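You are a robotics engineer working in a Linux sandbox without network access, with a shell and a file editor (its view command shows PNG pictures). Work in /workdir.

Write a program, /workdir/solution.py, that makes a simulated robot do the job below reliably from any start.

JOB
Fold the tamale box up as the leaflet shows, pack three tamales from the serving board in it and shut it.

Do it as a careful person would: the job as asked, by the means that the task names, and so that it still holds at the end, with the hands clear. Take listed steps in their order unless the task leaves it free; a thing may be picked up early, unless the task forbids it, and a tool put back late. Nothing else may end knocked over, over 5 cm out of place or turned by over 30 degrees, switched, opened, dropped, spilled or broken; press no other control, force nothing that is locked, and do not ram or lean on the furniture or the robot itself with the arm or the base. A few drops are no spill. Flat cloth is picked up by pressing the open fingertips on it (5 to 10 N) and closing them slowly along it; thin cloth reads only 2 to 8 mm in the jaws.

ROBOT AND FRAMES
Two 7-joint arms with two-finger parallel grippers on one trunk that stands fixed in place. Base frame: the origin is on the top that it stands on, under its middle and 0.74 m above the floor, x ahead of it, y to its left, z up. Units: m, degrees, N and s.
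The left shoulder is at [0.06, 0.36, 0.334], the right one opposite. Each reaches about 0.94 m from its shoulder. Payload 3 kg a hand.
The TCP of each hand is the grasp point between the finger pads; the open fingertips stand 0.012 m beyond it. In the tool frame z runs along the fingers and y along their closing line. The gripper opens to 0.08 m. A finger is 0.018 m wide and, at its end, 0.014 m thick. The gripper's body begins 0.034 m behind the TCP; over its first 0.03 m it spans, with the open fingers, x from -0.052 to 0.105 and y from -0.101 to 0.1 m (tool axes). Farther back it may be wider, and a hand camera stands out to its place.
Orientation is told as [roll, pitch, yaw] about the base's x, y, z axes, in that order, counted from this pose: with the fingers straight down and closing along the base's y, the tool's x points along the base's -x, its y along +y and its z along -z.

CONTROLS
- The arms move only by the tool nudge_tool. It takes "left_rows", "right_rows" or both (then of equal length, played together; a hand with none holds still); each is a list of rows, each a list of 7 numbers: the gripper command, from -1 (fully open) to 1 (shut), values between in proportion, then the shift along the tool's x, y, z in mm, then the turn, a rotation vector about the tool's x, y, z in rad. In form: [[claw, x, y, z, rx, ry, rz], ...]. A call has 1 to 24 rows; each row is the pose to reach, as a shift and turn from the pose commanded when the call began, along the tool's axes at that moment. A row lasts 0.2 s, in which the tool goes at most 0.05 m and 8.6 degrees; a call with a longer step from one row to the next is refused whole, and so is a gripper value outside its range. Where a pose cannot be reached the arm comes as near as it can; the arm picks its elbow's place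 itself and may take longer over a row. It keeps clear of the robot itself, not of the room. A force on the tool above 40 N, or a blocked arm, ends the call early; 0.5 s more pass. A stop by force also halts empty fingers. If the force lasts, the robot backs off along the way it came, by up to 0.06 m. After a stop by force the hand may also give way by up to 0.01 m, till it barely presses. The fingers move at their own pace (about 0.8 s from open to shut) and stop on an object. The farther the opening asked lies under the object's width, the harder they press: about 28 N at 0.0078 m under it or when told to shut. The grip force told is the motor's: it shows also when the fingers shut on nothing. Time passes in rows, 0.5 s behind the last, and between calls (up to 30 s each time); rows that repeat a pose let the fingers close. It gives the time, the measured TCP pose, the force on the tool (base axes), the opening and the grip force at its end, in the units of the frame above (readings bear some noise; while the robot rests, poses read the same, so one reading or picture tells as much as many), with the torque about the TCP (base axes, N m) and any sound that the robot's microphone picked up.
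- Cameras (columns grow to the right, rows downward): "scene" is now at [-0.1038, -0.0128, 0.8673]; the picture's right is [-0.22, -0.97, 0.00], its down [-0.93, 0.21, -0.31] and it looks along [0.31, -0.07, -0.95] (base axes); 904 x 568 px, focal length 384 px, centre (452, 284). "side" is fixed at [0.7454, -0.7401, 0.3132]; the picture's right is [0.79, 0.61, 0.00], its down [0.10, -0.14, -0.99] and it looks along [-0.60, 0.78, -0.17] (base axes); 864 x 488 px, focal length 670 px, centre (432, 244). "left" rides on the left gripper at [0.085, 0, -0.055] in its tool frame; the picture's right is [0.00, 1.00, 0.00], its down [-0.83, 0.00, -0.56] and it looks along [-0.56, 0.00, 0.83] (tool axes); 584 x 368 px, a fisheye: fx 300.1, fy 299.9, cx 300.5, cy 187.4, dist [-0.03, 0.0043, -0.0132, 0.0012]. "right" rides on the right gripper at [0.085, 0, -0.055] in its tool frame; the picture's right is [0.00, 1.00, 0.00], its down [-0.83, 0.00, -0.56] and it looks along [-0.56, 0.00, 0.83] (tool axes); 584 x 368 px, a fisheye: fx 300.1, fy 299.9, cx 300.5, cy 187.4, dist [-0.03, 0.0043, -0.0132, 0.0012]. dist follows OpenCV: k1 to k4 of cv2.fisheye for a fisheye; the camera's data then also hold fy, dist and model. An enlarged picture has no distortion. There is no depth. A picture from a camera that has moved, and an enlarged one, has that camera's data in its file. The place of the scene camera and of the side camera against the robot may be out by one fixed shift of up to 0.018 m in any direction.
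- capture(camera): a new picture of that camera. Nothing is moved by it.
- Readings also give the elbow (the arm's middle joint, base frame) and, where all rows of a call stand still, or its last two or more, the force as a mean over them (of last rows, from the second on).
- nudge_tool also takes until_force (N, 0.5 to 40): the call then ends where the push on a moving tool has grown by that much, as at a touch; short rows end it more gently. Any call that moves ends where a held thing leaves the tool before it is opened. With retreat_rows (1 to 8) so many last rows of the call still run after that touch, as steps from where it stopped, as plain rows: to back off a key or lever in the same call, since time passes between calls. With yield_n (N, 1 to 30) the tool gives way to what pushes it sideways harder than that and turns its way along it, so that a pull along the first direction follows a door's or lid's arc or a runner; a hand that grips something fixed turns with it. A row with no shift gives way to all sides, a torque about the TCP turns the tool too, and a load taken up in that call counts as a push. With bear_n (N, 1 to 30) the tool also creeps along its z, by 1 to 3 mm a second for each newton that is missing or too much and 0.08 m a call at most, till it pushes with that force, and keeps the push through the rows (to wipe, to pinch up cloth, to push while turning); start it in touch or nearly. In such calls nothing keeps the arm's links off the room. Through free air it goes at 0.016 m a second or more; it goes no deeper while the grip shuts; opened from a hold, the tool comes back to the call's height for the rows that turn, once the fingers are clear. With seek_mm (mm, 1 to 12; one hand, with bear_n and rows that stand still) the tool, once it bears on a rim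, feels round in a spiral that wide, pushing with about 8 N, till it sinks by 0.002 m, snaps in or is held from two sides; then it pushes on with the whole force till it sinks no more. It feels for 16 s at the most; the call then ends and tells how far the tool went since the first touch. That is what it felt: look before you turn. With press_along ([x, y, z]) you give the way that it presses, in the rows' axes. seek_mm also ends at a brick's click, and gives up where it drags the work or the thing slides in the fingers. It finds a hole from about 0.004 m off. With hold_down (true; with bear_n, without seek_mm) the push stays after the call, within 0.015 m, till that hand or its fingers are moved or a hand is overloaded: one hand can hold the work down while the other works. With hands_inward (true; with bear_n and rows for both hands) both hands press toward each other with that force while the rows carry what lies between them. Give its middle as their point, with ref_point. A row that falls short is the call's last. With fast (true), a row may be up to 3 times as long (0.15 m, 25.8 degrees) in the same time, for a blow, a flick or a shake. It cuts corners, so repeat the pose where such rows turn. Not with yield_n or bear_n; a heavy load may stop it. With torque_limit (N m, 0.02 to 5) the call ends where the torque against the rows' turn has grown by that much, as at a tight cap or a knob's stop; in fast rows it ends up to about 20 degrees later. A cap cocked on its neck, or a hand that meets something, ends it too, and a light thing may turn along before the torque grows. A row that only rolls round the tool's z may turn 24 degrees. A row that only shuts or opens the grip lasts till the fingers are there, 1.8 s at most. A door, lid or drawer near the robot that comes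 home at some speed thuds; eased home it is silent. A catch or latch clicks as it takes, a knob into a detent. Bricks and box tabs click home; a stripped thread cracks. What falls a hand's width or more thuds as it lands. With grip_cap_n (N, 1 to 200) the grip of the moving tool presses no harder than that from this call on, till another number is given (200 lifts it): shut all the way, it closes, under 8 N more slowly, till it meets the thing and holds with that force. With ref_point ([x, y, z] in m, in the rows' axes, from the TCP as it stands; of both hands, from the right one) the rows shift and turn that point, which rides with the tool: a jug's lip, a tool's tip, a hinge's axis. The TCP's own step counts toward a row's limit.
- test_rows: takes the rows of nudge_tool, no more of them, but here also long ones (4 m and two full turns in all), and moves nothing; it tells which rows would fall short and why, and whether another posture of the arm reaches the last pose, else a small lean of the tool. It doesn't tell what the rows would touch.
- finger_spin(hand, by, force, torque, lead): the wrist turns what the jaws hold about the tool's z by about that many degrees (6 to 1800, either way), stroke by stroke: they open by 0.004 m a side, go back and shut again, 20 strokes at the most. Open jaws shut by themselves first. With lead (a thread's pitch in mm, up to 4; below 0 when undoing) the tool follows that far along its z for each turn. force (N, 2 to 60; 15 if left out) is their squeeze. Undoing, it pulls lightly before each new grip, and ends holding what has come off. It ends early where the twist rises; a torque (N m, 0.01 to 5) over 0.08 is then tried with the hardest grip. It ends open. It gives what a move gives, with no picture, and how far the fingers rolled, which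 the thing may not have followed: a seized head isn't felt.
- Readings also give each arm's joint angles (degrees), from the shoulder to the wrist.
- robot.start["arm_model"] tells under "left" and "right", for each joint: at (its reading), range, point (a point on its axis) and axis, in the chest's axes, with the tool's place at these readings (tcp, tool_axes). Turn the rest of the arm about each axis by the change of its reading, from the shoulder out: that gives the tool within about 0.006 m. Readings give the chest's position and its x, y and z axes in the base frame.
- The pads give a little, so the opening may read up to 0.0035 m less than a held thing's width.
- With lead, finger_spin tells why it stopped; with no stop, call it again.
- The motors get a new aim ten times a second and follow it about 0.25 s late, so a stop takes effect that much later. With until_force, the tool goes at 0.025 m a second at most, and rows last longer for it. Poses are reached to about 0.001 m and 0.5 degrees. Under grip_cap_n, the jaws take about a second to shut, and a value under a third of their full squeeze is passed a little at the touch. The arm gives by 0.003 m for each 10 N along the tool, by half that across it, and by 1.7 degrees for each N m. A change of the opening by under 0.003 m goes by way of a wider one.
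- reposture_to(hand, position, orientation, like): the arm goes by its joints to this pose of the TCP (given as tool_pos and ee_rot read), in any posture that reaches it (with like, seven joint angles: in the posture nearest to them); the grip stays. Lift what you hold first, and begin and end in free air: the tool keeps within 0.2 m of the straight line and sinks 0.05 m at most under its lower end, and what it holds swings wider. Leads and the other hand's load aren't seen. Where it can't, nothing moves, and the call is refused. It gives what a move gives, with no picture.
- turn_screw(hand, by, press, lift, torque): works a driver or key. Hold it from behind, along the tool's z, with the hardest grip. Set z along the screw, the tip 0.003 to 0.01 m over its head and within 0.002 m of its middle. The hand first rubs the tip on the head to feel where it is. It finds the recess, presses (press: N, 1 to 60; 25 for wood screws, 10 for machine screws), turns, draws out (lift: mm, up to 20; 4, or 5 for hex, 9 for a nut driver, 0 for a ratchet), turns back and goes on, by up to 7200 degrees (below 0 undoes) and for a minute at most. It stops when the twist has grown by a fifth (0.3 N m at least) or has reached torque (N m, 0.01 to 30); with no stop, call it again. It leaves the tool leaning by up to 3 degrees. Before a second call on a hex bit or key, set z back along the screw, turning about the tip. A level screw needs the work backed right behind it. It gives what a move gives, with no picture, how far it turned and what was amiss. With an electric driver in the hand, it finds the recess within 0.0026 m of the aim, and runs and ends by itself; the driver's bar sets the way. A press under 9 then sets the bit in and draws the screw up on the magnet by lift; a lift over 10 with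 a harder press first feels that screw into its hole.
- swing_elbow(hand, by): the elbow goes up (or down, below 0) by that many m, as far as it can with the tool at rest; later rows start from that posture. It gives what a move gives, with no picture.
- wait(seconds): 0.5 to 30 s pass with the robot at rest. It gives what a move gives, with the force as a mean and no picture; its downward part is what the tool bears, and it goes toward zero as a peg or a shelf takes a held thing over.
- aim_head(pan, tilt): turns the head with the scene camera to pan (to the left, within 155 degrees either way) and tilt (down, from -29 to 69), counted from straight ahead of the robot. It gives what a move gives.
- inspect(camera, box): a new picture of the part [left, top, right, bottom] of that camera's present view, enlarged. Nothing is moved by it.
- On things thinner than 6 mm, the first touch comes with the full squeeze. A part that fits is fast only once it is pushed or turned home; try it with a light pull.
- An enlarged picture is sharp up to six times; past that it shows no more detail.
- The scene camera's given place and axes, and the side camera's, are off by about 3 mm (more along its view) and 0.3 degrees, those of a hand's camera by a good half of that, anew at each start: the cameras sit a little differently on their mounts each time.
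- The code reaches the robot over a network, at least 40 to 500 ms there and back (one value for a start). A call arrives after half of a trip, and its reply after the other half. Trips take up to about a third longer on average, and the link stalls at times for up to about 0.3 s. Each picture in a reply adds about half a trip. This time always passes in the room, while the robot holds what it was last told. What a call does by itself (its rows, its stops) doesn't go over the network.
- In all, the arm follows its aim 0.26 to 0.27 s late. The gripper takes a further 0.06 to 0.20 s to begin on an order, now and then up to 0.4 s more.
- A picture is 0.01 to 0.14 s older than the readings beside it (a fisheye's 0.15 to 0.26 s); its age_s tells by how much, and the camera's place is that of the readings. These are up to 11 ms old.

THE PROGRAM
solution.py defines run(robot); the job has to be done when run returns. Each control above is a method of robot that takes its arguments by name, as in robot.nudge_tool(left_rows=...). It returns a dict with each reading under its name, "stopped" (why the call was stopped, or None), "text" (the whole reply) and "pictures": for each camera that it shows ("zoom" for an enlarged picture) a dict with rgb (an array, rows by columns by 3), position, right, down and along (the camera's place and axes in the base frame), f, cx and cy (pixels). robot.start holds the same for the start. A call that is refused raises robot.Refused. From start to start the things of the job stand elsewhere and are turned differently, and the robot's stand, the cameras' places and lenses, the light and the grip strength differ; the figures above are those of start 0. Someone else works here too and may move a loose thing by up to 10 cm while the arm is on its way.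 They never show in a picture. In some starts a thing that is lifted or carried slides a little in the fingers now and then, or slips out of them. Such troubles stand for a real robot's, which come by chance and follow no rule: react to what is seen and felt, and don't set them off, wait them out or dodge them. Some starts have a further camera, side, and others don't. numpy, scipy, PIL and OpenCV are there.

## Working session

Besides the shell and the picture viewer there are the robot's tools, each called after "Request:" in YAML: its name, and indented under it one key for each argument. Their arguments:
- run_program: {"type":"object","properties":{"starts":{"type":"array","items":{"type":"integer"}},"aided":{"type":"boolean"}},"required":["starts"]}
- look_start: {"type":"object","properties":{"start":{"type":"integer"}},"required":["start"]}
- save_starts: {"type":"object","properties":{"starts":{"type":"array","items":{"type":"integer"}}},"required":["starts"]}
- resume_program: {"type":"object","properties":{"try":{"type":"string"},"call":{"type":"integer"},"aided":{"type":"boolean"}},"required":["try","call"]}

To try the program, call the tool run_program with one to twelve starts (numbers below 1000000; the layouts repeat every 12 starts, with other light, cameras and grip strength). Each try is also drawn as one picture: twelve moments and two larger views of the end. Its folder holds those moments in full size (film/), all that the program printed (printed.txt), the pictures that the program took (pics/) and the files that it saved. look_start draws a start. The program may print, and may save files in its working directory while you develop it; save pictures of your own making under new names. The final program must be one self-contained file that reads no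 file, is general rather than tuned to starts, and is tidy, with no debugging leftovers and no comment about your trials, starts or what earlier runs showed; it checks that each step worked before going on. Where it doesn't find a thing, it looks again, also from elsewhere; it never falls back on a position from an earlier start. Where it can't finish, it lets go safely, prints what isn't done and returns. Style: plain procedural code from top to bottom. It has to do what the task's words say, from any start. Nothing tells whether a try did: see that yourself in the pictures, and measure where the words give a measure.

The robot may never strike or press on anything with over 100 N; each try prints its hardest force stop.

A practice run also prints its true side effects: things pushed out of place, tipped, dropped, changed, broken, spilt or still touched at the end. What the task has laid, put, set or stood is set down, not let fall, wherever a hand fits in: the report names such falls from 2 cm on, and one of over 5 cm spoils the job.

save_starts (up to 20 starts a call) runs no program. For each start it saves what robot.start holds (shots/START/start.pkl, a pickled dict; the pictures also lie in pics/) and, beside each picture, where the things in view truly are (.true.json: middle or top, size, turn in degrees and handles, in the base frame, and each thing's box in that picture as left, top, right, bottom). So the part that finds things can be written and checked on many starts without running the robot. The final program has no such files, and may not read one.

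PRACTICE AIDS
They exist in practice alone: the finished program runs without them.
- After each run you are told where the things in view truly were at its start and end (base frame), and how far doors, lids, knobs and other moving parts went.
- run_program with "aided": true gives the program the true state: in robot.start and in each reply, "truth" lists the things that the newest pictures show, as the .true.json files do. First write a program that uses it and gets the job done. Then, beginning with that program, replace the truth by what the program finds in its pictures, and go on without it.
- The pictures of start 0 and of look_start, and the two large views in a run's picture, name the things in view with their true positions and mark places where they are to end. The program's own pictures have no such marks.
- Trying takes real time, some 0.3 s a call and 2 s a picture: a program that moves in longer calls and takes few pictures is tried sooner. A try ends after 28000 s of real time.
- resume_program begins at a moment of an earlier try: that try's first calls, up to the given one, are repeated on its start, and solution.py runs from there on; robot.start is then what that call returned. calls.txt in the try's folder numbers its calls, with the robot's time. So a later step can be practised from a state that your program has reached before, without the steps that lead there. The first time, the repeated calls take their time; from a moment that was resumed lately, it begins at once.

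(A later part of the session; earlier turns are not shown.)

Request:
run_program:
  starts: [47,53,59,74,65,71]
  aided: true

```text
start 47: the program ran to its end; ended at 738 s after 362 calls; force stops 1, the hardest at 40 N; side effects: none; picture: runs/087_start47/film.png
truly, at the start (base frame, m): tamale box middle [0.165, 0.16, 0.002], turned 21.0 degrees; tamale middle [0.154, -0.195, 0.022], turned 0.0 degrees; tamale box inside top [0.164, 0.161, 0.003], turned 21.0 degrees; tamale middle [0.236, -0.195, 0.022], turned -5.0 degrees; tamale middle [0.072, -0.195, 0.022], turned 5.0 degrees; tamale box right front ear middle [0.306, 0.106, 0.002], turned to -0.0 degrees (shut 90.0, open 0.0); tamale box right side middle [0.271, 0.199, 0.002], turned to -0.0 degrees (shut 90.0, open 0.0)
truly, at the end (base frame, m): tamale box middle [0.244, -0.042, 0.002], turned -2.0 degrees; tamale middle [0.206, -0.205, 0.022], turned -3.0 degrees; tamale box inside top [0.244, -0.04, 0.003], turned -2.0 degrees; tamale middle [0.139, -0.195, 0.022], turned 0.0 degrees; tamale middle [0.072, -0.195, 0.022], turned 5.0 degrees; tamale box lid flap middle [0.252, 0.192, 0.126], turned to 59.8 degrees (shut 90.0, open 0.0); tamale box right lid wing middle [0.33, 0.124, 0.086], turned to 94.1 degrees (shut 90.0, open 0.0); tamale box wall top middle [0.241, -0.113, 0.055], turned to 81.9 degrees (shut 90.0, open 0.0); tamale box right front ear middle [0.299, -0.115, 0.029], turned to 89.6 degrees (shut 90.0, open 0.0); tamale box front wall middle [0.241, -0.116, 0.028], turned to 89.5 degrees (shut 90.0, open 0.0); tamale box inner wall middle [0.241, -0.109, 0.029], turned to 97.3 degrees (shut 90.0, open 0.0); tamale box lid middle [0.25, 0.135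, 0.067], turned to 0.0 degrees (shut 90.0, open 0.0); tamale box right side middle [0.331, -0.045, 0.028], turned to 89.1 degrees (shut 90.0, open 0.0); tamale box left front ear middle [0.183, -0.111, 0.029], turned to 89.6 degrees (shut 90.0, open 0.0); tamale box left lid wing middle [0.169, 0.13, 0.086], turned to 94.1 degrees (shut 90.0, open 0.0); serving board middle [0.154, -0.195, 0.006], turned 90.0 degrees
truly, parts that move: tamale box right front ear turns from 90 (shut) to 0 (open) degrees: -0 at the start, -0 to 128.6 on the way, 89.6 at the end; tamale box right side turns from 90 (shut) to 0 (open) degrees: -0 at the start, -0 to 109.2 on the way, 89.1 at the end; tamale box right back ear turns from 90 (shut) to 0 (open) degrees: 0 at the start, -0.1 to 172 on the way, 90 at the end; tamale box right lid wing turns from 90 (shut) to 0 (open) degrees: 0 at the start, 0 to 172 on the way, 94.1 at the end; tamale box inner wall turns from 90 (shut) to 0 (open) degrees: -0 at the start, -6.8 to 107 on the way, 97.3 at the end; tamale box wall top turns from 90 (shut) to 0 (open) degrees: -0 at the start, -0 to 97.8 on the way, 81.9 at the end; tamale box front wall turns from 90 (shut) to 0 (open) degrees: -0 at the start, -4.8 to 90.5 on the way, 89.5 at the end; tamale box left front ear turns from 90 (shut) to 0 (open) degrees: -0 at the start, -34.1 to 123.9 on the way, 89.6 at the end
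[659] Trying to pack three tamales: a finger met something over the board.
[681] Trying to pack three tamales: a finger met something over the board.
[708] Trying to pack three tamales: the tamale slipped out of the fingers.
[727] Trying to pack three tamales: a finger met something over the board.
[738] Stopped: four attempts failed. Not done: pack three tamales, shut the box.

start 53: the program ran to its end; ended at 972 s after 439 calls; force stops 3, the hardest at 40 N; side effects: none; picture: runs/087_start53/film.png
truly, at the start (base frame, m): tamale box middle [0.189, -0.141, 0.002], turned -176.0 degrees; tamale middle [0.146, 0.195, 0.022], turned -180.0 degrees; tamale box inside top [0.189, -0.143, 0.003], turned -176.0 degrees; tamale middle [0.064, 0.195, 0.022], turned 175.0 degrees; tamale middle [0.228, 0.195, 0.022], turned -175.0 degrees; box leaflet middle [0.451, -0.234, 0.133], turned -87.0 degrees
truly, at the end (base frame, m): tamale box middle [0.244, 0.046, 0.002], turned -178.0 degrees; tamale middle [0.302, 0.046, 0.013], turned -178.0 degrees; tamale box inside top [0.244, 0.044, 0.003], turned -178.0 degrees; tamale middle [0.187, 0.044, 0.013], turned -178.0 degrees; tamale middle [0.244, 0.045, 0.013], turned -178.0 degrees; tamale box wall top middle [0.242, 0.117, 0.055], turned to 85.8 degrees (shut 90.0, open 0.0); tamale box left front ear middle [0.299, 0.119, 0.028], turned to 89.6 degrees (shut 90.0, open 0.0); tamale box front wall middle [0.242, 0.12, 0.028], turned to 89.5 degrees (shut 90.0, open 0.0); tamale box inner wall middle [0.242, 0.113, 0.029], turned to 93.4 degrees (shut 90.0, open 0.0); tamale box lid flap middle [0.242, 0.109, 0.031], turned to 87.2 degrees (shut 90.0, open 0.0); box leaflet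 middle [0.479, -0.233, 0.133], turned -86.0 degrees; tamale box left lid wing middle [0.324, 0.045, 0.034], turned to 95.2 degrees (shut 90.0, open 0.0); tamale box left side middle [0.33, 0.049, 0.028], turned to 89.3 degrees (shut 90.0, open 0.0); tamale box right front ear middle [0.184, 0.115, 0.028], turned to 89.6 degrees (shut 90.0, open 0.0); tamale box lid middle [0.244, 0.039, 0.054], turned to 92.7 degrees (shut 90.0, open 0.0); serving board middle [0.146, 0.195, 0.006], turned -90.0 degrees
truly, parts that move: tamale box left lid wing turns from 90 (shut) to 0 (open) degrees: 0 at the start, 0 to 172 on the way, 95.2 at the end; tamale box left back ear turns from 90 (shut) to 0 (open) degrees: 0 at the start, 0 to 172 on the way, 89.7 at the end; tamale box lid flap turns from 90 (shut) to 0 (open) degrees: 0 at the start, -0.7 to 113.7 on the way, 87.2 at the end; tamale box lid turns from 90 (shut) to 0 (open) degrees: 0 at the start, -1.6 to 92.7 on the way, 92.7 at the end; tamale box inner wall turns from 90 (shut) to 0 (open) degrees: -0 at the start, -6.7 to 108.6 on the way, 93.4 at the end; tamale box left front ear turns from 90 (shut) to 0 (open) degrees: -0 at the start, -0 to 128.9 on the way, 89.6 at the end; tamale box wall top turns from 90 (shut) to 0 (open) degrees: -0 at the start, -0 to 97.9 on the way, 85.8 at the end; tamale box front wall turns from 90 (shut) to 0 (open) degrees: -0 at the start, -6.2 to 90.5 on the way, 89.5 at the end
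[348] Trying to raise the front: the card is not bent far enough.
[971] The box is folded, packed with three tamales and shut.

start 59: the program ran to its end; ended at 860 s after 409 calls; force stops 2, the hardest at 40 N; side effects: none; picture: runs/087_start59/film.png
truly, at the start (base frame, m): tamale box middle [0.165, 0.16, 0.002], turned 21.0 degrees; tamale middle [0.154, -0.195, 0.022], turned 0.0 degrees; tamale box inside top [0.164, 0.161, 0.003], turned 21.0 degrees; tamale middle [0.236, -0.195, 0.022], turned -5.0 degrees; tamale middle [0.072, -0.195, 0.022], turned 5.0 degrees; tamale box right front ear middle [0.306, 0.105, 0.002], turned to -0.0 degrees (shut 90.0, open 0.0); tamale box right side middle [0.271, 0.199, 0.002], turned to -0.0 degrees (shut 90.0, open 0.0); tamale box right back ear middle [0.236, 0.293, 0.002], turned to 0.0 degrees (shut 90.0, open 0.0)
truly, at the end (base frame, m): tamale box middle [0.245, -0.046, 0.002], turned -1.0 degrees; tamale middle [0.301, -0.042, 0.013], turned -1.0 degrees; tamale box inside top [0.245, -0.044, 0.003], turned -1.0 degrees; tamale middle [0.187, -0.043, 0.013], turned 0.0 degrees; tamale middle [0.244, -0.042, 0.013], turned -1.0 degrees; tamale box wall top middle [0.244, -0.117, 0.055], turned to 82.1 degrees (shut 90.0, open 0.0); tamale box right front ear middle [0.301, -0.117, 0.028], turned to 89.6 degrees (shut 90.0, open 0.0); tamale box front wall middle [0.244, -0.12, 0.028], turned to 89.5 degrees (shut 90.0, open 0.0); tamale box inner wall middle [0.244, -0.113, 0.029], turned to 97.0 degrees (shut 90.0, open 0.0); tamale box lid flap middle [0.244, -0.108, 0.031], turned to 87.4 degrees (shut 90.0, open 0.0); tamale box right lid wing middle [0.325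, -0.043, 0.034], turned to 94.3 degrees (shut 90.0, open 0.0); tamale box right side middle [0.331, -0.047, 0.028], turned to 89.3 degrees (shut 90.0, open 0.0); tamale box left front ear middle [0.186, -0.116, 0.028], turned to 89.6 degrees (shut 90.0, open 0.0); tamale box lid middle [0.245, -0.039, 0.054], turned to 92.5 degrees (shut 90.0, open 0.0); serving board middle [0.154, -0.195, 0.006], turned 90.0 degrees; tamale box right back ear middle [0.303, 0.024, 0.028], turned to 90.3 degrees (shut 90.0, open 0.0)
truly, parts that move: tamale box right front ear turns from 90 (shut) to 0 (open) degrees: -0 at the start, -0 to 131.7 on the way, 89.6 at the end; tamale box right side turns from 90 (shut) to 0 (open) degrees: -0 at the start, -0 to 115 on the way, 89.3 at the end; tamale box right back ear turns from 90 (shut) to 0 (open) degrees: 0 at the start, -0.1 to 172 on the way, 90.3 at the end; tamale box right lid wing turns from 90 (shut) to 0 (open) degrees: 0 at the start, 0 to 172 on the way, 94.3 at the end; tamale box inner wall turns from 90 (shut) to 0 (open) degrees: -0 at the start, -7.4 to 109.8 on the way, 97 at the end; tamale box wall top turns from 90 (shut) to 0 (open) degrees: -0 at the start, -0 to 98.1 on the way, 82.1 at the end; tamale box front wall turns from 90 (shut) to 0 (open) degrees: -0 at the start, -4.3 to 90.6 on the way, 89.5 at the end; tamale box left front ear turns from 90 (shut) to 0 (open) degrees: -0 at the start, -37.1 to 127.4 on the way, 89.6 at the end
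[860] The box is folded, packed with three tamales and shut.

start 74: the program ran to its end; ended at 842 s after 415 calls; force stops 0; side effects: none; picture: runs/087_start74/film.png
truly, at the start (base frame, m): tamale box middle [0.137, -0.144, 0.002], turned 171.0 degrees; tamale middle [0.178, 0.195, 0.022], turned -175.0 degrees; tamale box inside top [0.137, -0.145, 0.003], turned 171.0 degrees; tamale middle [0.014, 0.195, 0.022], turned 175.0 degrees; tamale middle [0.096, 0.195, 0.022], turned 180.0 degrees; door lever middle [0.722, 0.611, 0.281], turned to -0.0 degrees (shut 0.0, open 40.0); box leaflet middle [0.411, -0.19, 0.133], turned -90.0 degrees
truly, at the end (base frame, m): tamale box middle [0.246, 0.044, 0.002], turned -179.0 degrees; tamale middle [0.304, 0.042, 0.013], turned -179.0 degrees; tamale box inside top [0.246, 0.042, 0.003], turned -179.0 degrees; tamale middle [0.189, 0.039, 0.013], turned -179.0 degrees; tamale middle [0.247, 0.042, 0.013], turned -179.0 degrees; tamale box wall top middle [0.244, 0.115, 0.055], turned to 83.3 degrees (shut 90.0, open 0.0); tamale box left front ear middle [0.302, 0.116, 0.028], turned to 89.6 degrees (shut 90.0, open 0.0); tamale box front wall middle [0.244, 0.118, 0.028], turned to 89.5 degrees (shut 90.0, open 0.0); box leaflet middle [0.453, -0.191, 0.133], turned -90.0 degrees; tamale box inner wall middle [0.244, 0.111, 0.029], turned to 95.9 degrees (shut 90.0, open 0.0); tamale box lid flap middle [0.244, 0.107, 0.032], turned to 87.5 degrees (shut 90.0, open 0.0); tamale box left lid wing middle [0.326, 0.042, 0.034], turned to 93.6 degrees (shut 90.0, open 0.0); tamale box left side middle [0.332, 0.046, 0.028], turned to 89.3 degrees (shut 90.0, open 0.0); tamale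 box right front ear middle [0.187, 0.114, 0.028], turned to 89.6 degrees (shut 90.0, open 0.0); tamale box lid middle [0.246, 0.037, 0.054], turned to 92.4 degrees (shut 90.0, open 0.0); tamale box left back ear middle [0.305, -0.025, 0.028], turned to 89.9 degrees (shut 90.0, open 0.0)
truly, parts that move: door lever turns from 0 (shut) to 40 (open) degrees: -0 at the start, -0 to -0 on the way, -0 at the end; tamale box left lid wing turns from 90 (shut) to 0 (open) degrees: 0 at the start, 0 to 172 on the way, 93.6 at the end; tamale box left back ear turns from 90 (shut) to 0 (open) degrees: 0 at the start, -0.2 to 172 on the way, 89.9 at the end; tamale box inner wall turns from 90 (shut) to 0 (open) degrees: -0 at the start, -7 to 107 on the way, 95.9 at the end; tamale box left front ear turns from 90 (shut) to 0 (open) degrees: -0 at the start, -0 to 127.4 on the way, 89.6 at the end; tamale box wall top turns from 90 (shut) to 0 (open) degrees: -0 at the start, -0 to 97.9 on the way, 83.3 at the end; tamale box front wall turns from 90 (shut) to 0 (open) degrees: -0 at the start, -5.3 to 90.6 on the way, 89.5 at the end; tamale box left side turns from 90 (shut) to 0 (open) degrees: -0 at the start, -0 to 115 on the way, 89.3 at the end
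[842] The box is folded, packed with three tamales and shut.

start 65: the program ran to its end; ended at 871 s after 408 calls; force stops 0; side effects: none; picture: runs/087_start65/film.png
truly, at the start (base frame, m): tamale box middle [0.189, -0.141, 0.002], turned -176.0 degrees; tamale middle [0.146, 0.195, 0.022], turned 180.0 degrees; tamale box inside top [0.189, -0.143, 0.003], turned -176.0 degrees; tamale middle [0.064, 0.195, 0.022], turned 175.0 degrees; tamale middle [0.228, 0.195, 0.022], turned -175.0 degrees; box leaflet middle [0.451, -0.234, 0.133], turned -87.0 degrees; door lever middle [0.772, 0.611, 0.281], turned to -0.0 degrees (shut 0.0, open 40.0); tamale box left back ear middle [0.309, -0.233, 0.002], turned to 0.0 degrees (shut 90.0, open 0.0); tamale box left side middle [0.302, -0.133, 0.002], turned to -0.0 degrees (shut 90.0, open 0.0); tamale box left lid wing middle [0.305, -0.333, 0.002], turned to 0.0 degrees (shut 90.0, open 0.0)
truly, at the end (base frame, m): tamale box middle [0.244, 0.043, 0.002], turned -178.0 degrees; tamale middle [0.301, 0.041, 0.013], turned -178.0 degrees; tamale box inside top [0.245, 0.041, 0.003], turned -178.0 degrees; tamale middle [0.187, 0.039, 0.013], turned -178.0 degrees; tamale middle [0.244, 0.041, 0.013], turned -178.0 degrees; tamale box wall top middle [0.243, 0.114, 0.055], turned to 85.1 degrees (shut 90.0, open 0.0); tamale box left front ear middle [0.3, 0.116, 0.028], turned to 89.6 degrees (shut 90.0, open 0.0); tamale box front wall middle [0.242, 0.117, 0.028], turned to 89.5 degrees (shut 90.0, open 0.0); tamale box inner wall middle [0.243, 0.11, 0.029], turned to 94.1 degrees (shut 90.0, open 0.0); tamale box lid flap middle [0.243, 0.106, 0.031], turned to 87.2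 degrees (shut 90.0, open 0.0); box leaflet middle [0.479, -0.233, 0.133], turned -87.0 degrees; tamale box left lid wing middle [0.325, 0.042, 0.034], turned to 94.9 degrees (shut 90.0, open 0.0); tamale box left side middle [0.331, 0.046, 0.028], turned to 89.3 degrees (shut 90.0, open 0.0); tamale box right front ear middle [0.185, 0.112, 0.028], turned to 89.6 degrees (shut 90.0, open 0.0); tamale box lid middle [0.245, 0.036, 0.054], turned to 92.6 degrees (shut 90.0, open 0.0); serving board middle [0.146, 0.195, 0.006], turned -90.0 degrees
truly, parts that move: door lever turns from 0 (shut) to 40 (open) degrees: -0 at the start, -0 to -0 on the way, -0 at the end; tamale box left back ear turns from 90 (shut) to 0 (open) degrees: 0 at the start, -0.1 to 172 on the way, 90 at the end; tamale box left side turns from 90 (shut) to 0 (open) degrees: -0 at the start, -0 to 114.5 on the way, 89.3 at the end; tamale box left lid wing turns from 90 (shut) to 0 (open) degrees: 0 at the start, 0 to 172 on the way, 94.9 at the end; tamale box lid flap turns from 90 (shut) to 0 (open) degrees: 0 at the start, -0.7 to 113.7 on the way, 87.2 at the end; tamale box lid turns from 90 (shut) to 0 (open) degrees: 0 at the start, -1.6 to 92.6 on the way, 92.6 at the end; tamale box inner wall turns from 90 (shut) to 0 (open) degrees: -0 at the start, -6.9 to 108.8 on the way, 94.1 at the end; tamale box left front ear turns from 90 (shut) to 0 (open) degrees: -0 at the start, -0 to 126.8 on the way, 89.6 at the end
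[871] The box is folded, packed with three tamales and shut.

start 71: the program ran to its end; ended at 851 s after 417 calls; force stops 0; side effects: none; picture: runs/087_start71/film.png
truly, at the start (base frame, m): tamale box middle [0.165, 0.16, 0.002], turned 21.0 degrees; tamale middle [0.154, -0.195, 0.022], turned 0.0 degrees; tamale box inside top [0.164, 0.161, 0.003], turned 21.0 degrees; tamale middle [0.236, -0.195, 0.022], turned -5.0 degrees; tamale middle [0.072, -0.195, 0.022], turned 5.0 degrees; tamale box right front ear middle [0.306, 0.105, 0.002], turned to -0.0 degrees (shut 90.0, open 0.0); tamale box right side middle [0.271, 0.199, 0.002], turned to -0.0 degrees (shut 90.0, open 0.0); serving board middle [0.154, -0.195, 0.006], turned 90.0 degrees; tamale box right back ear middle [0.236, 0.293, 0.002], turned to 0.0 degrees (shut 90.0, open 0.0); tamale box inner wall middle [0.221, 0.01, 0.002], turned to -0.0 degrees (shut 90.0, open 0.0)
truly, at the end (base frame, m): tamale box middle [0.241, -0.046, 0.002], turned -2.0 degrees; tamale middle [0.28, -0.043, 0.013], turned -2.0 degrees; tamale box inside top [0.241, -0.044, 0.003], turned -2.0 degrees; tamale middle [0.202, -0.04, 0.013], turned -2.0 degrees; tamale middle [0.072, -0.195, 0.022], turned 5.0 degrees; tamale box lid flap middle [0.249, 0.192, 0.124], turned to 55.0 degrees (shut 90.0, open 0.0); tamale box right lid wing middle [0.327, 0.122, 0.084], turned to 94.7 degrees (shut 90.0, open 0.0); tamale box wall top middle [0.239, -0.117, 0.055], turned to 83.2 degrees (shut 90.0, open 0.0); tamale box right front ear middle [0.297, -0.118, 0.029], turned to 89.6 degrees (shut 90.0, open 0.0); tamale box front wall middle [0.239, -0.12, 0.028], turned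 to 89.5 degrees (shut 90.0, open 0.0); tamale box inner wall middle [0.239, -0.113, 0.029], turned to 96.0 degrees (shut 90.0, open 0.0); tamale box lid middle [0.247, 0.132, 0.066], turned to -0.2 degrees (shut 90.0, open 0.0); tamale box right side middle [0.328, -0.048, 0.028], turned to 88.9 degrees (shut 90.0, open 0.0); tamale box left front ear middle [0.181, -0.115, 0.029], turned to 89.6 degrees (shut 90.0, open 0.0); tamale box left lid wing middle [0.166, 0.127, 0.084], turned to 94.0 degrees (shut 90.0, open 0.0); serving board middle [0.154, -0.195, 0.006], turned 90.0 degrees
truly, parts that move: tamale box right front ear turns from 90 (shut) to 0 (open) degrees: -0 at the start, -0 to 131.1 on the way, 89.6 at the end; tamale box right side turns from 90 (shut) to 0 (open) degrees: -0 at the start, -0 to 105 on the way, 88.9 at the end; tamale box right back ear turns from 90 (shut) to 0 (open) degrees: 0 at the start, 0 to 172 on the way, 90.1 at the end; tamale box inner wall turns from 90 (shut) to 0 (open) degrees: -0 at the start, -7.2 to 108.8 on the way, 96 at the end; tamale box right lid wing turns from 90 (shut) to 0 (open) degrees: 0 at the start, 0 to 172 on the way, 94.7 at the end; tamale box wall top turns from 90 (shut) to 0 (open) degrees: -0 at the start, -0 to 97.9 on the way, 83.2 at the end; tamale box front wall turns from 90 (shut) to 0 (open) degrees: -0 at the start, -4.7 to 90.5 on the way, 89.5 at the end; tamale box left front ear turns from 90 (shut) to 0 (open) degrees: -0 at the start, -35.5 to 125.4 on the way, 89.6 at the end
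[388] Trying to fold the back ears in: the box has slid to the tips of the fingers.
[794] (moved) pack three tamales
[811] (moved) pack three tamales
[811] Trying to pack three tamales: the box is no longer where it was.
[823] (moved) pack three tamales
[823] Trying to pack three tamales: the box is no longer where it was.
[834] (moved) pack three tamales
[834] Trying to pack three tamales: the box is no longer where it was.
[846] (moved) pack three tamales
[846] Trying to pack three tamales: the box is no longer where it was.
[851] Stopped: four attempts failed. Not done: pack three tamales, shut the box.
```

```bash
cd /workdir && sed -n '/== pack/,$p' runs/087_start47/log.txt | cut -c1-220; echo; sed -n '/== pack/,$p' runs/087_start71/log.txt | cut -c1-200
```

```text
== pack three tamales t=646.9
pack:1381 t=649 go F  |  box=244,-42,-2
   tamales #65 154,-194,3 72,-194,6 236,-194,-3 | true 154,-195,0,22 236,-195,-5,22 72,-195,5,22
take_tamale:1352 t=651 L=84,234,270 f=0,-0,0 w=57.9 |  box=244,-42,-2
take_tamale:1353 t=655 go L  |  box=244,-42,-2
   tamales #66 236,-196,-3 | true 154,-195,0,22 236,-195,-5,22 72,-195,5,22
take_tamale:1358 t=657 L=-3,-153,42 f=0,-0,-0 w=57.9 | TAM 207,-205,22 box=244,-42,-2
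take_tamale:1359 t=659 L=-3,-153,33 f=-0,1,1 w=58.0 |  box=244,-42,-2
PRINT Trying to pack three tamales: a finger met something over the board.
withdraw:1015 t=660 L=-3,-153,33 f=-0,0,1 w=69.8 |  box=244,-42,-2
withdraw:1016 t=662 L=-4,-147,93 f=-1,-0,0 w=69.8 |  box=244,-42,-2
withdraw:1019 t=663 L=-4,-147,118 f=1,1,0 w=69.8 |  box=244,-42,-2
clear_hands:1030 t=668 go L  |  box=244,-42,-2
clear_hands:1030 t=669 go F  |  box=244,-42,-2
   measure #67 S share=0.84 err [0.5 0.1 0.3] F=90(89) cpu=0.4
pack:1381 t=672 go F  |  box=244,-42,-2
   tamales #68 154,-194,3 206,-204,-3 72,-194,6 | true 206,-205,-3,22 154,-195,0,22 72,-195,5,22
take_tamale:1352 t=673 L=84,235,270 f=0,0,0 w=43.3 |  box=244,-42,-2
take_tamale:1353 t=678 go L  |  box=244,-42,-2
   tamales #69 206,-206,-3 176,-174,-84 | true 206,-205,-3,22 154,-195,0,22 72,-195,5,22
take_tamale:1358 t=680 L=-33,-164,43 f=0,-0,-0 w=43.3 |  box=244,-42,-2
take_tamale:1359 t=681 L=-33,-164,28 f=-0,-0,-1 w=43.3 | TAM 149,-195,22 box=244,-42,-2
PRINT Trying to pack three tamales: a finger met something over the board.
withdraw:1015 t=682 L=-33,-164,28 f=-0,-0,0 w=54.9 |  box=244,-42,-2
withdraw:1016 t=685 L=-33,-158,88 f=-0,0,1 w=54.9 |  box=244,-42,-2
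withdraw:1019 t=686 L=-33,-157,118 f=0,-0,-1 w=54.9 |  box=244,-42,-2
clear_hands:1030 t=690 go L  |  box=244,-42,-2
clear_hands:1030 t=692 go F  |  box=244,-42,-2
   measure #70 S share=0.85 err [0.5 0.2 0.3] F=90(89) cpu=0.4
pack:1381 t=695 go F  |  box=244,-42,-2
   tamales #71 148,-194,3 206,-204,-3 72,-194,6 | true 206,-205,-3,22 148,-196,2,22 72,-195,5,22
take_tamale:1352 t=696 L=84,234,270 f=0,0,-0 w=54.9 |  box=244,-42,-2
take_tamale:1353 t=700 go L  |  box=244,-42,-2
   tamales #72 206,-206,-3 176,-174,-84 | true 206,-205,-3,22 148,-196,2,22 72,-195,5,22
take_tamale:1358 t=702 L=-32,-164,42 f=0,-0,-0 w=54.9 |  box=244,-42,-2
take_tamale:1359 t=704 L=-33,-164,17 f=-0,-0,-1 w=54.9 | TAM 146,-195,22 box=244,-42,-2
take_tamale:1362 t=706 L=-33,-164,17 f=0,0,0 w=33.8 |  box=244,-42,-2
take_tamale:1366 t=708 L=-33,-165,82 f=-0,-1,0 w=23.6 |  box=244,-42,-2
PRINT Trying to pack three tamales: the tamale slipped out of the fingers.
   STOP in row 1 (left hand): the held thing left the tool; the commanded pose is now the measured one
withdraw:1019 t=708 L=-33,-165,82 f=0,0,0 w=23.6 |  box=244,-42,-2
clear_hands:1030 t=713 go L  |  box=244,-42,-2
clear_hands:1030 t=715 go F  |  box=244,-42,-2
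   measure #73 S share=0.85 err [0.5 0.1 0.3] F=90(89) cpu=0.4
pack:1381 t=717 go F  |  box=244,-42,-2
   tamales #74 146,-194,3 72,-194,6 206,-204,-3 | true 206,-205,-3,22 146,-195,1,22 72,-195,5,22
take_tamale:1352 t=719 L=84,235,270 f=-0,0,0 w=58.0 |  box=244,-42,-2
take_tamale:1353 t=724 go L  |  box=244,-42,-2
   tamales #75 206,-204,-3 176,-174,-81 | true 206,-205,-3,22 146,-195,1,22 72,-195,5,22
take_tamale:1358 t=726 L=-33,-162,42 f=-0,-0,-1 w=58.0 |  box=244,-42,-2
take_tamale:1359 t=727 L=-33,-163,28 f=-1,1,-0 w=58.0 | TAM 142,-195,22 box=244,-42,-2
PRINT Trying to pack three tamales: a finger met something over the board.
withdraw:1015 t=728 L=-33,-163,28 f=-0,-0,0 w=70.0 | TAM 139,-195,22 box=244,-42,-2
withdraw:1016 t=730 L=-34,-157,89 f=-0,-0,-0 w=70.0 |  box=244,-42,-2
withdraw:1019 t=731 L=-34,-157,118 f=-1,1,-1 w=70.0 |  box=244,-42,-2
clear_hands:1030 t=736 go L  |  box=244,-42,-2
clear_hands:1030 t=738 go F  |  box=244,-42,-2
   measure #76 S share=0.85 err [0.5 0.1 0.3] F=90(89) cpu=0.4
PRINT Stopped: four attempts failed. Not done: pack three tamales, shut the box.
END F=89 N=89 Ffe=90 Nfe=90 Fbe=90 Nbe=90 front=90 rim=82 inner=97 back=32 Fw=94 Nw=94 flap=60 TAM 206,-205,22 TAM 139,-195,22 TAM 72,-195,22 box=244,-42,-2

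== pack three tamales t=746.2
pack:1381 t=749 go F  |  box=244,-45,-2
   tamales #77 74,-192,6 154,-192,-3 236,-192,-3 | true 154,-195,0,22 236,-195,-5,22 72,-195,5,22
take_tamale:1352 t=750 L=85,234,270 f=0,-0,0 w=58.1 |  box=244,-45,-2
take_tamale:1353 t=755 go L  |  box=244,-45,-2
   tamales #78 234,-194,-3 | true 154,-195,0,22 236,-195,-5,22 72,-195,5,22
take_tamale:1358 t=757 L=-7,-151,42 f=0,-0,-1 w=58.1 |  box=244,-45,-2
take_tamale:1359 t=759 L=-7,-151,18 f=0,0,1 w=58.1 |  box=244,-45,-2
take_tamale:1362 t=761 L=-7,-151,18 f=-0,-0,0 w=33.7 |  box=244,-45,-2
take_tamale:1366 t=763 L=-6,-150,83 f=-1,-1,-1 w=33.7 |  box=244,-45,-2
put_tamale:1371 t=765 L=37,3,82 f=1,1,1 w=33.7 |  box=244,-45,-2
   measure #80 SL share=0.75 err [1.1 2.3 0.6 -0.0 0.0]  cpu=0.1
put_tamale:1374 t=768 L=37,3,34 f=-0,-1,1 w=33.7 |  box=244,-45,-2
lay_tamale:1037 t=770 L=38,3,10 f=-1,0,2 w=33.7 |  box=244,-45,-2
lay_tamale:1041 t=771 L=38,3,10 f=-0,0,2 w=40.6 |  box=245,-45,-2
put_tamale:1376 t=773 L=37,3,130 f=-0,-0,-0 w=40.6 |  box=245,-45,-2
pack:1393 t=777 go L  |  box=245,-45,-2
   measure #81 S share=0.85 err [1.1 2.3 0.7]  cpu=0.1
   tamales #82 74,-192,6 154,-192,-3 278,-40,-3 | true 283,-43,-2,13 154,-195,0,22 72,-195,5,22
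take_tamale:1352 t=779 L=85,234,271 f=0,-0,-0 w=57.8 |  box=245,-45,-2
take_tamale:1353 t=783 go L  |  box=245,-45,-2
   tamales #83 152,-196,3 | true 283,-43,-2,13 154,-195,0,22 72,-195,5,22
take_tamale:1358 t=785 L=-92,-152,42 f=-0,-0,-0 w=57.8 |  box=245,-45,-2
take_tamale:1359 t=787 L=-91,-153,18 f=0,-0,-0 w=57.8 |  box=245,-45,-2
take_tamale:1362 t=789 L=-91,-152,18 f=0,0,0 w=33.9 |  box=245,-45,-2
take_tamale:1366 t=791 L=-91,-152,82 f=-0,0,-1 w=33.9 |  box=245,-45,-2
put_tamale:1371 t=794 L=-36,3,81 f=-0,0,-0 w=33.9 |  box=245,-45,-2
   measure #85 SL share=0.66 err [-3.8 1.6 -0.9 -0.0 -0.0]  cpu=0.1
   measure #85 SL share=0.66 err [-3.8 1.6 -0.9 -0.0 -0.0]  cpu=0.2
PRINT (moved) pack three tamales
put_tamale:1371 t=796 L=-37,3,81 f=-1,0,-0 w=33.9 |  box=245,-45,-2
   measure #87 SL share=0.68 err [-3.6 1.6 -0.8 -0.0 -0.0]  cpu=0.1
   measure #87 SL share=0.20 err [-18.1 2.6 0.3 -0.0 -0.0]  cpu=0.1
put_tamale:1374 t=798 L=-36,2,34 f=0,-1,-0 w=33.9 |  box=245,-45,-2
lay_tamale:1037 t=800 L=-37,3,10 f=1,1,2 w=33.9 |  box=245,-45,-2
lay_tamale:1041 t=802 L=-37,3,10 f=-0,-0,0 w=40.5 |  box=241,-46,-2
put_tamale:1376 t=804 L=-37,3,130 f=0,-0,0 w=40.4 |  box=241,-46,-2
pack:1393 t=807 go L  |  box=241,-46,-2
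   measure #88 S share=0.87 err [1.0 2.7 0.7]  cpu=0.1
   tamales #89 74,-192,6 200,-36,-3 276,-40,-3 | true 280,-43,-2,13 202,-40,-2,13 72,-195,5,22
spread_tamales:1338 t=811 L=-0,3,131 f=-1,-1,-0 w=0.0 |  box=241,-46,-2
   measure #91 SL share=0.56 err [-4.3 1.8 -1.0]  cpu=0.2
   measure #91 SL share=0.56 err [-4.3 1.8 -1.0]  cpu=0.1
PRINT (moved) pack three tamales
PRINT Trying to pack three tamales: the box is no longer where it was.
clear_hands:1030 t=815 go L  |  box=241,-46,-2
clear_hands:1030 t=816 go F  |  box=241,-46,-2
   measure #92 S share=0.85 err [1.0 2.6 0.7] F=90(89) cpu=0.5
pack:1381 t=819 go F  |  box=241,-46,-2
   tamales #93 74,-192,6 200,-36,-3 276,-40,-3 | true 280,-43,-2,13 202,-40,-2,13 72,-195,5,22
spread_tamales:1338 t=823 L=-0,3,129 f=1,1,-1 w=0.0 |  box=241,-46,-2
   measure #95 SL share=0.55 err [-4.3 1.9 -1.0]  cpu=0.1
   measure #95 SL share=0.55 err [-4.3 1.9 -1.0]  cpu=0.1
PRINT (moved) pack three tamales
PRINT Trying to pack three tamales: the box is no longer where it was.
clear_hands:1030 t=826 go L  |  box=241,-46,-2
clear_hands:1030 t=828 go F  |  box=241,-46,-2
   measure #96 S share=0.90 err [1.0 2.6 0.7] F=90(89) cpu=0.4
pack:1381 t=831 go F  |  box=241,-46,-2
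   tamales #97 74,-192,6 200,-36,-3 276,-40,-3 | true 280,-43,-2,13 202,-40,-2,13 72,-195,5,22
spread_tamales:1338 t=834 L=-1,2,130 f=1,-0,-0 w=0.0 |  box=241,-46,-2
   measure #99 SL share=0.55 err [-4.2 2.1 -0.9]  cpu=0.1
   measure #99 SL share=0.55 err [-4.2 2.1 -0.9]  cpu=0.1
PRINT (moved) pack three tamales
PRINT Trying to pack three tamales: the box is no longer where it was.
clear_hands:1030 t=838 go L  |  box=241,-46,-2
clear_hands:1030 t=840 go F  |  box=241,-46,-2
   measure #100 S share=0.87 err [1.0 2.6 0.7] F=90(89) cpu=0.4
pack:1381 t=842 go F  |  box=241,-46,-2
   tamales #101 74,-192,6 200,-36,-3 276,-40,-3 | true 280,-43,-2,13 202,-40,-2,13 72,-195,5,22
spread_tamales:1338 t=846 L=-0,3,130 f=0,-0,-0 w=0.0 |  box=241,-46,-2
   measure #103 SL share=0.54 err [-4.2 1.8 -0.9]  cpu=0.1
   measure #103 SL share=0.54 err [-4.2 1.8 -0.9]  cpu=0.1
PRINT (moved) pack three tamales
PRINT Trying to pack three tamales: the box is no longer where it was.
clear_hands:1030 t=849 go L  |  box=241,-46,-2
clear_hands:1030 t=851 go F  |  box=241,-46,-2
   measure #104 S share=0.89 err [1.0 2.6 0.7] F=90(89) cpu=0.4
PRINT Stopped: four attempts failed. Not done: pack three tamales, shut the box.
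END F=89 N=89 Ffe=90 Nfe=90 Fbe=90 Nbe=90 front=90 rim=83 inner=96 back=32 Fw=95 Nw=94 flap=55 TAM 72,-195,22 box=241,-46,-2
```

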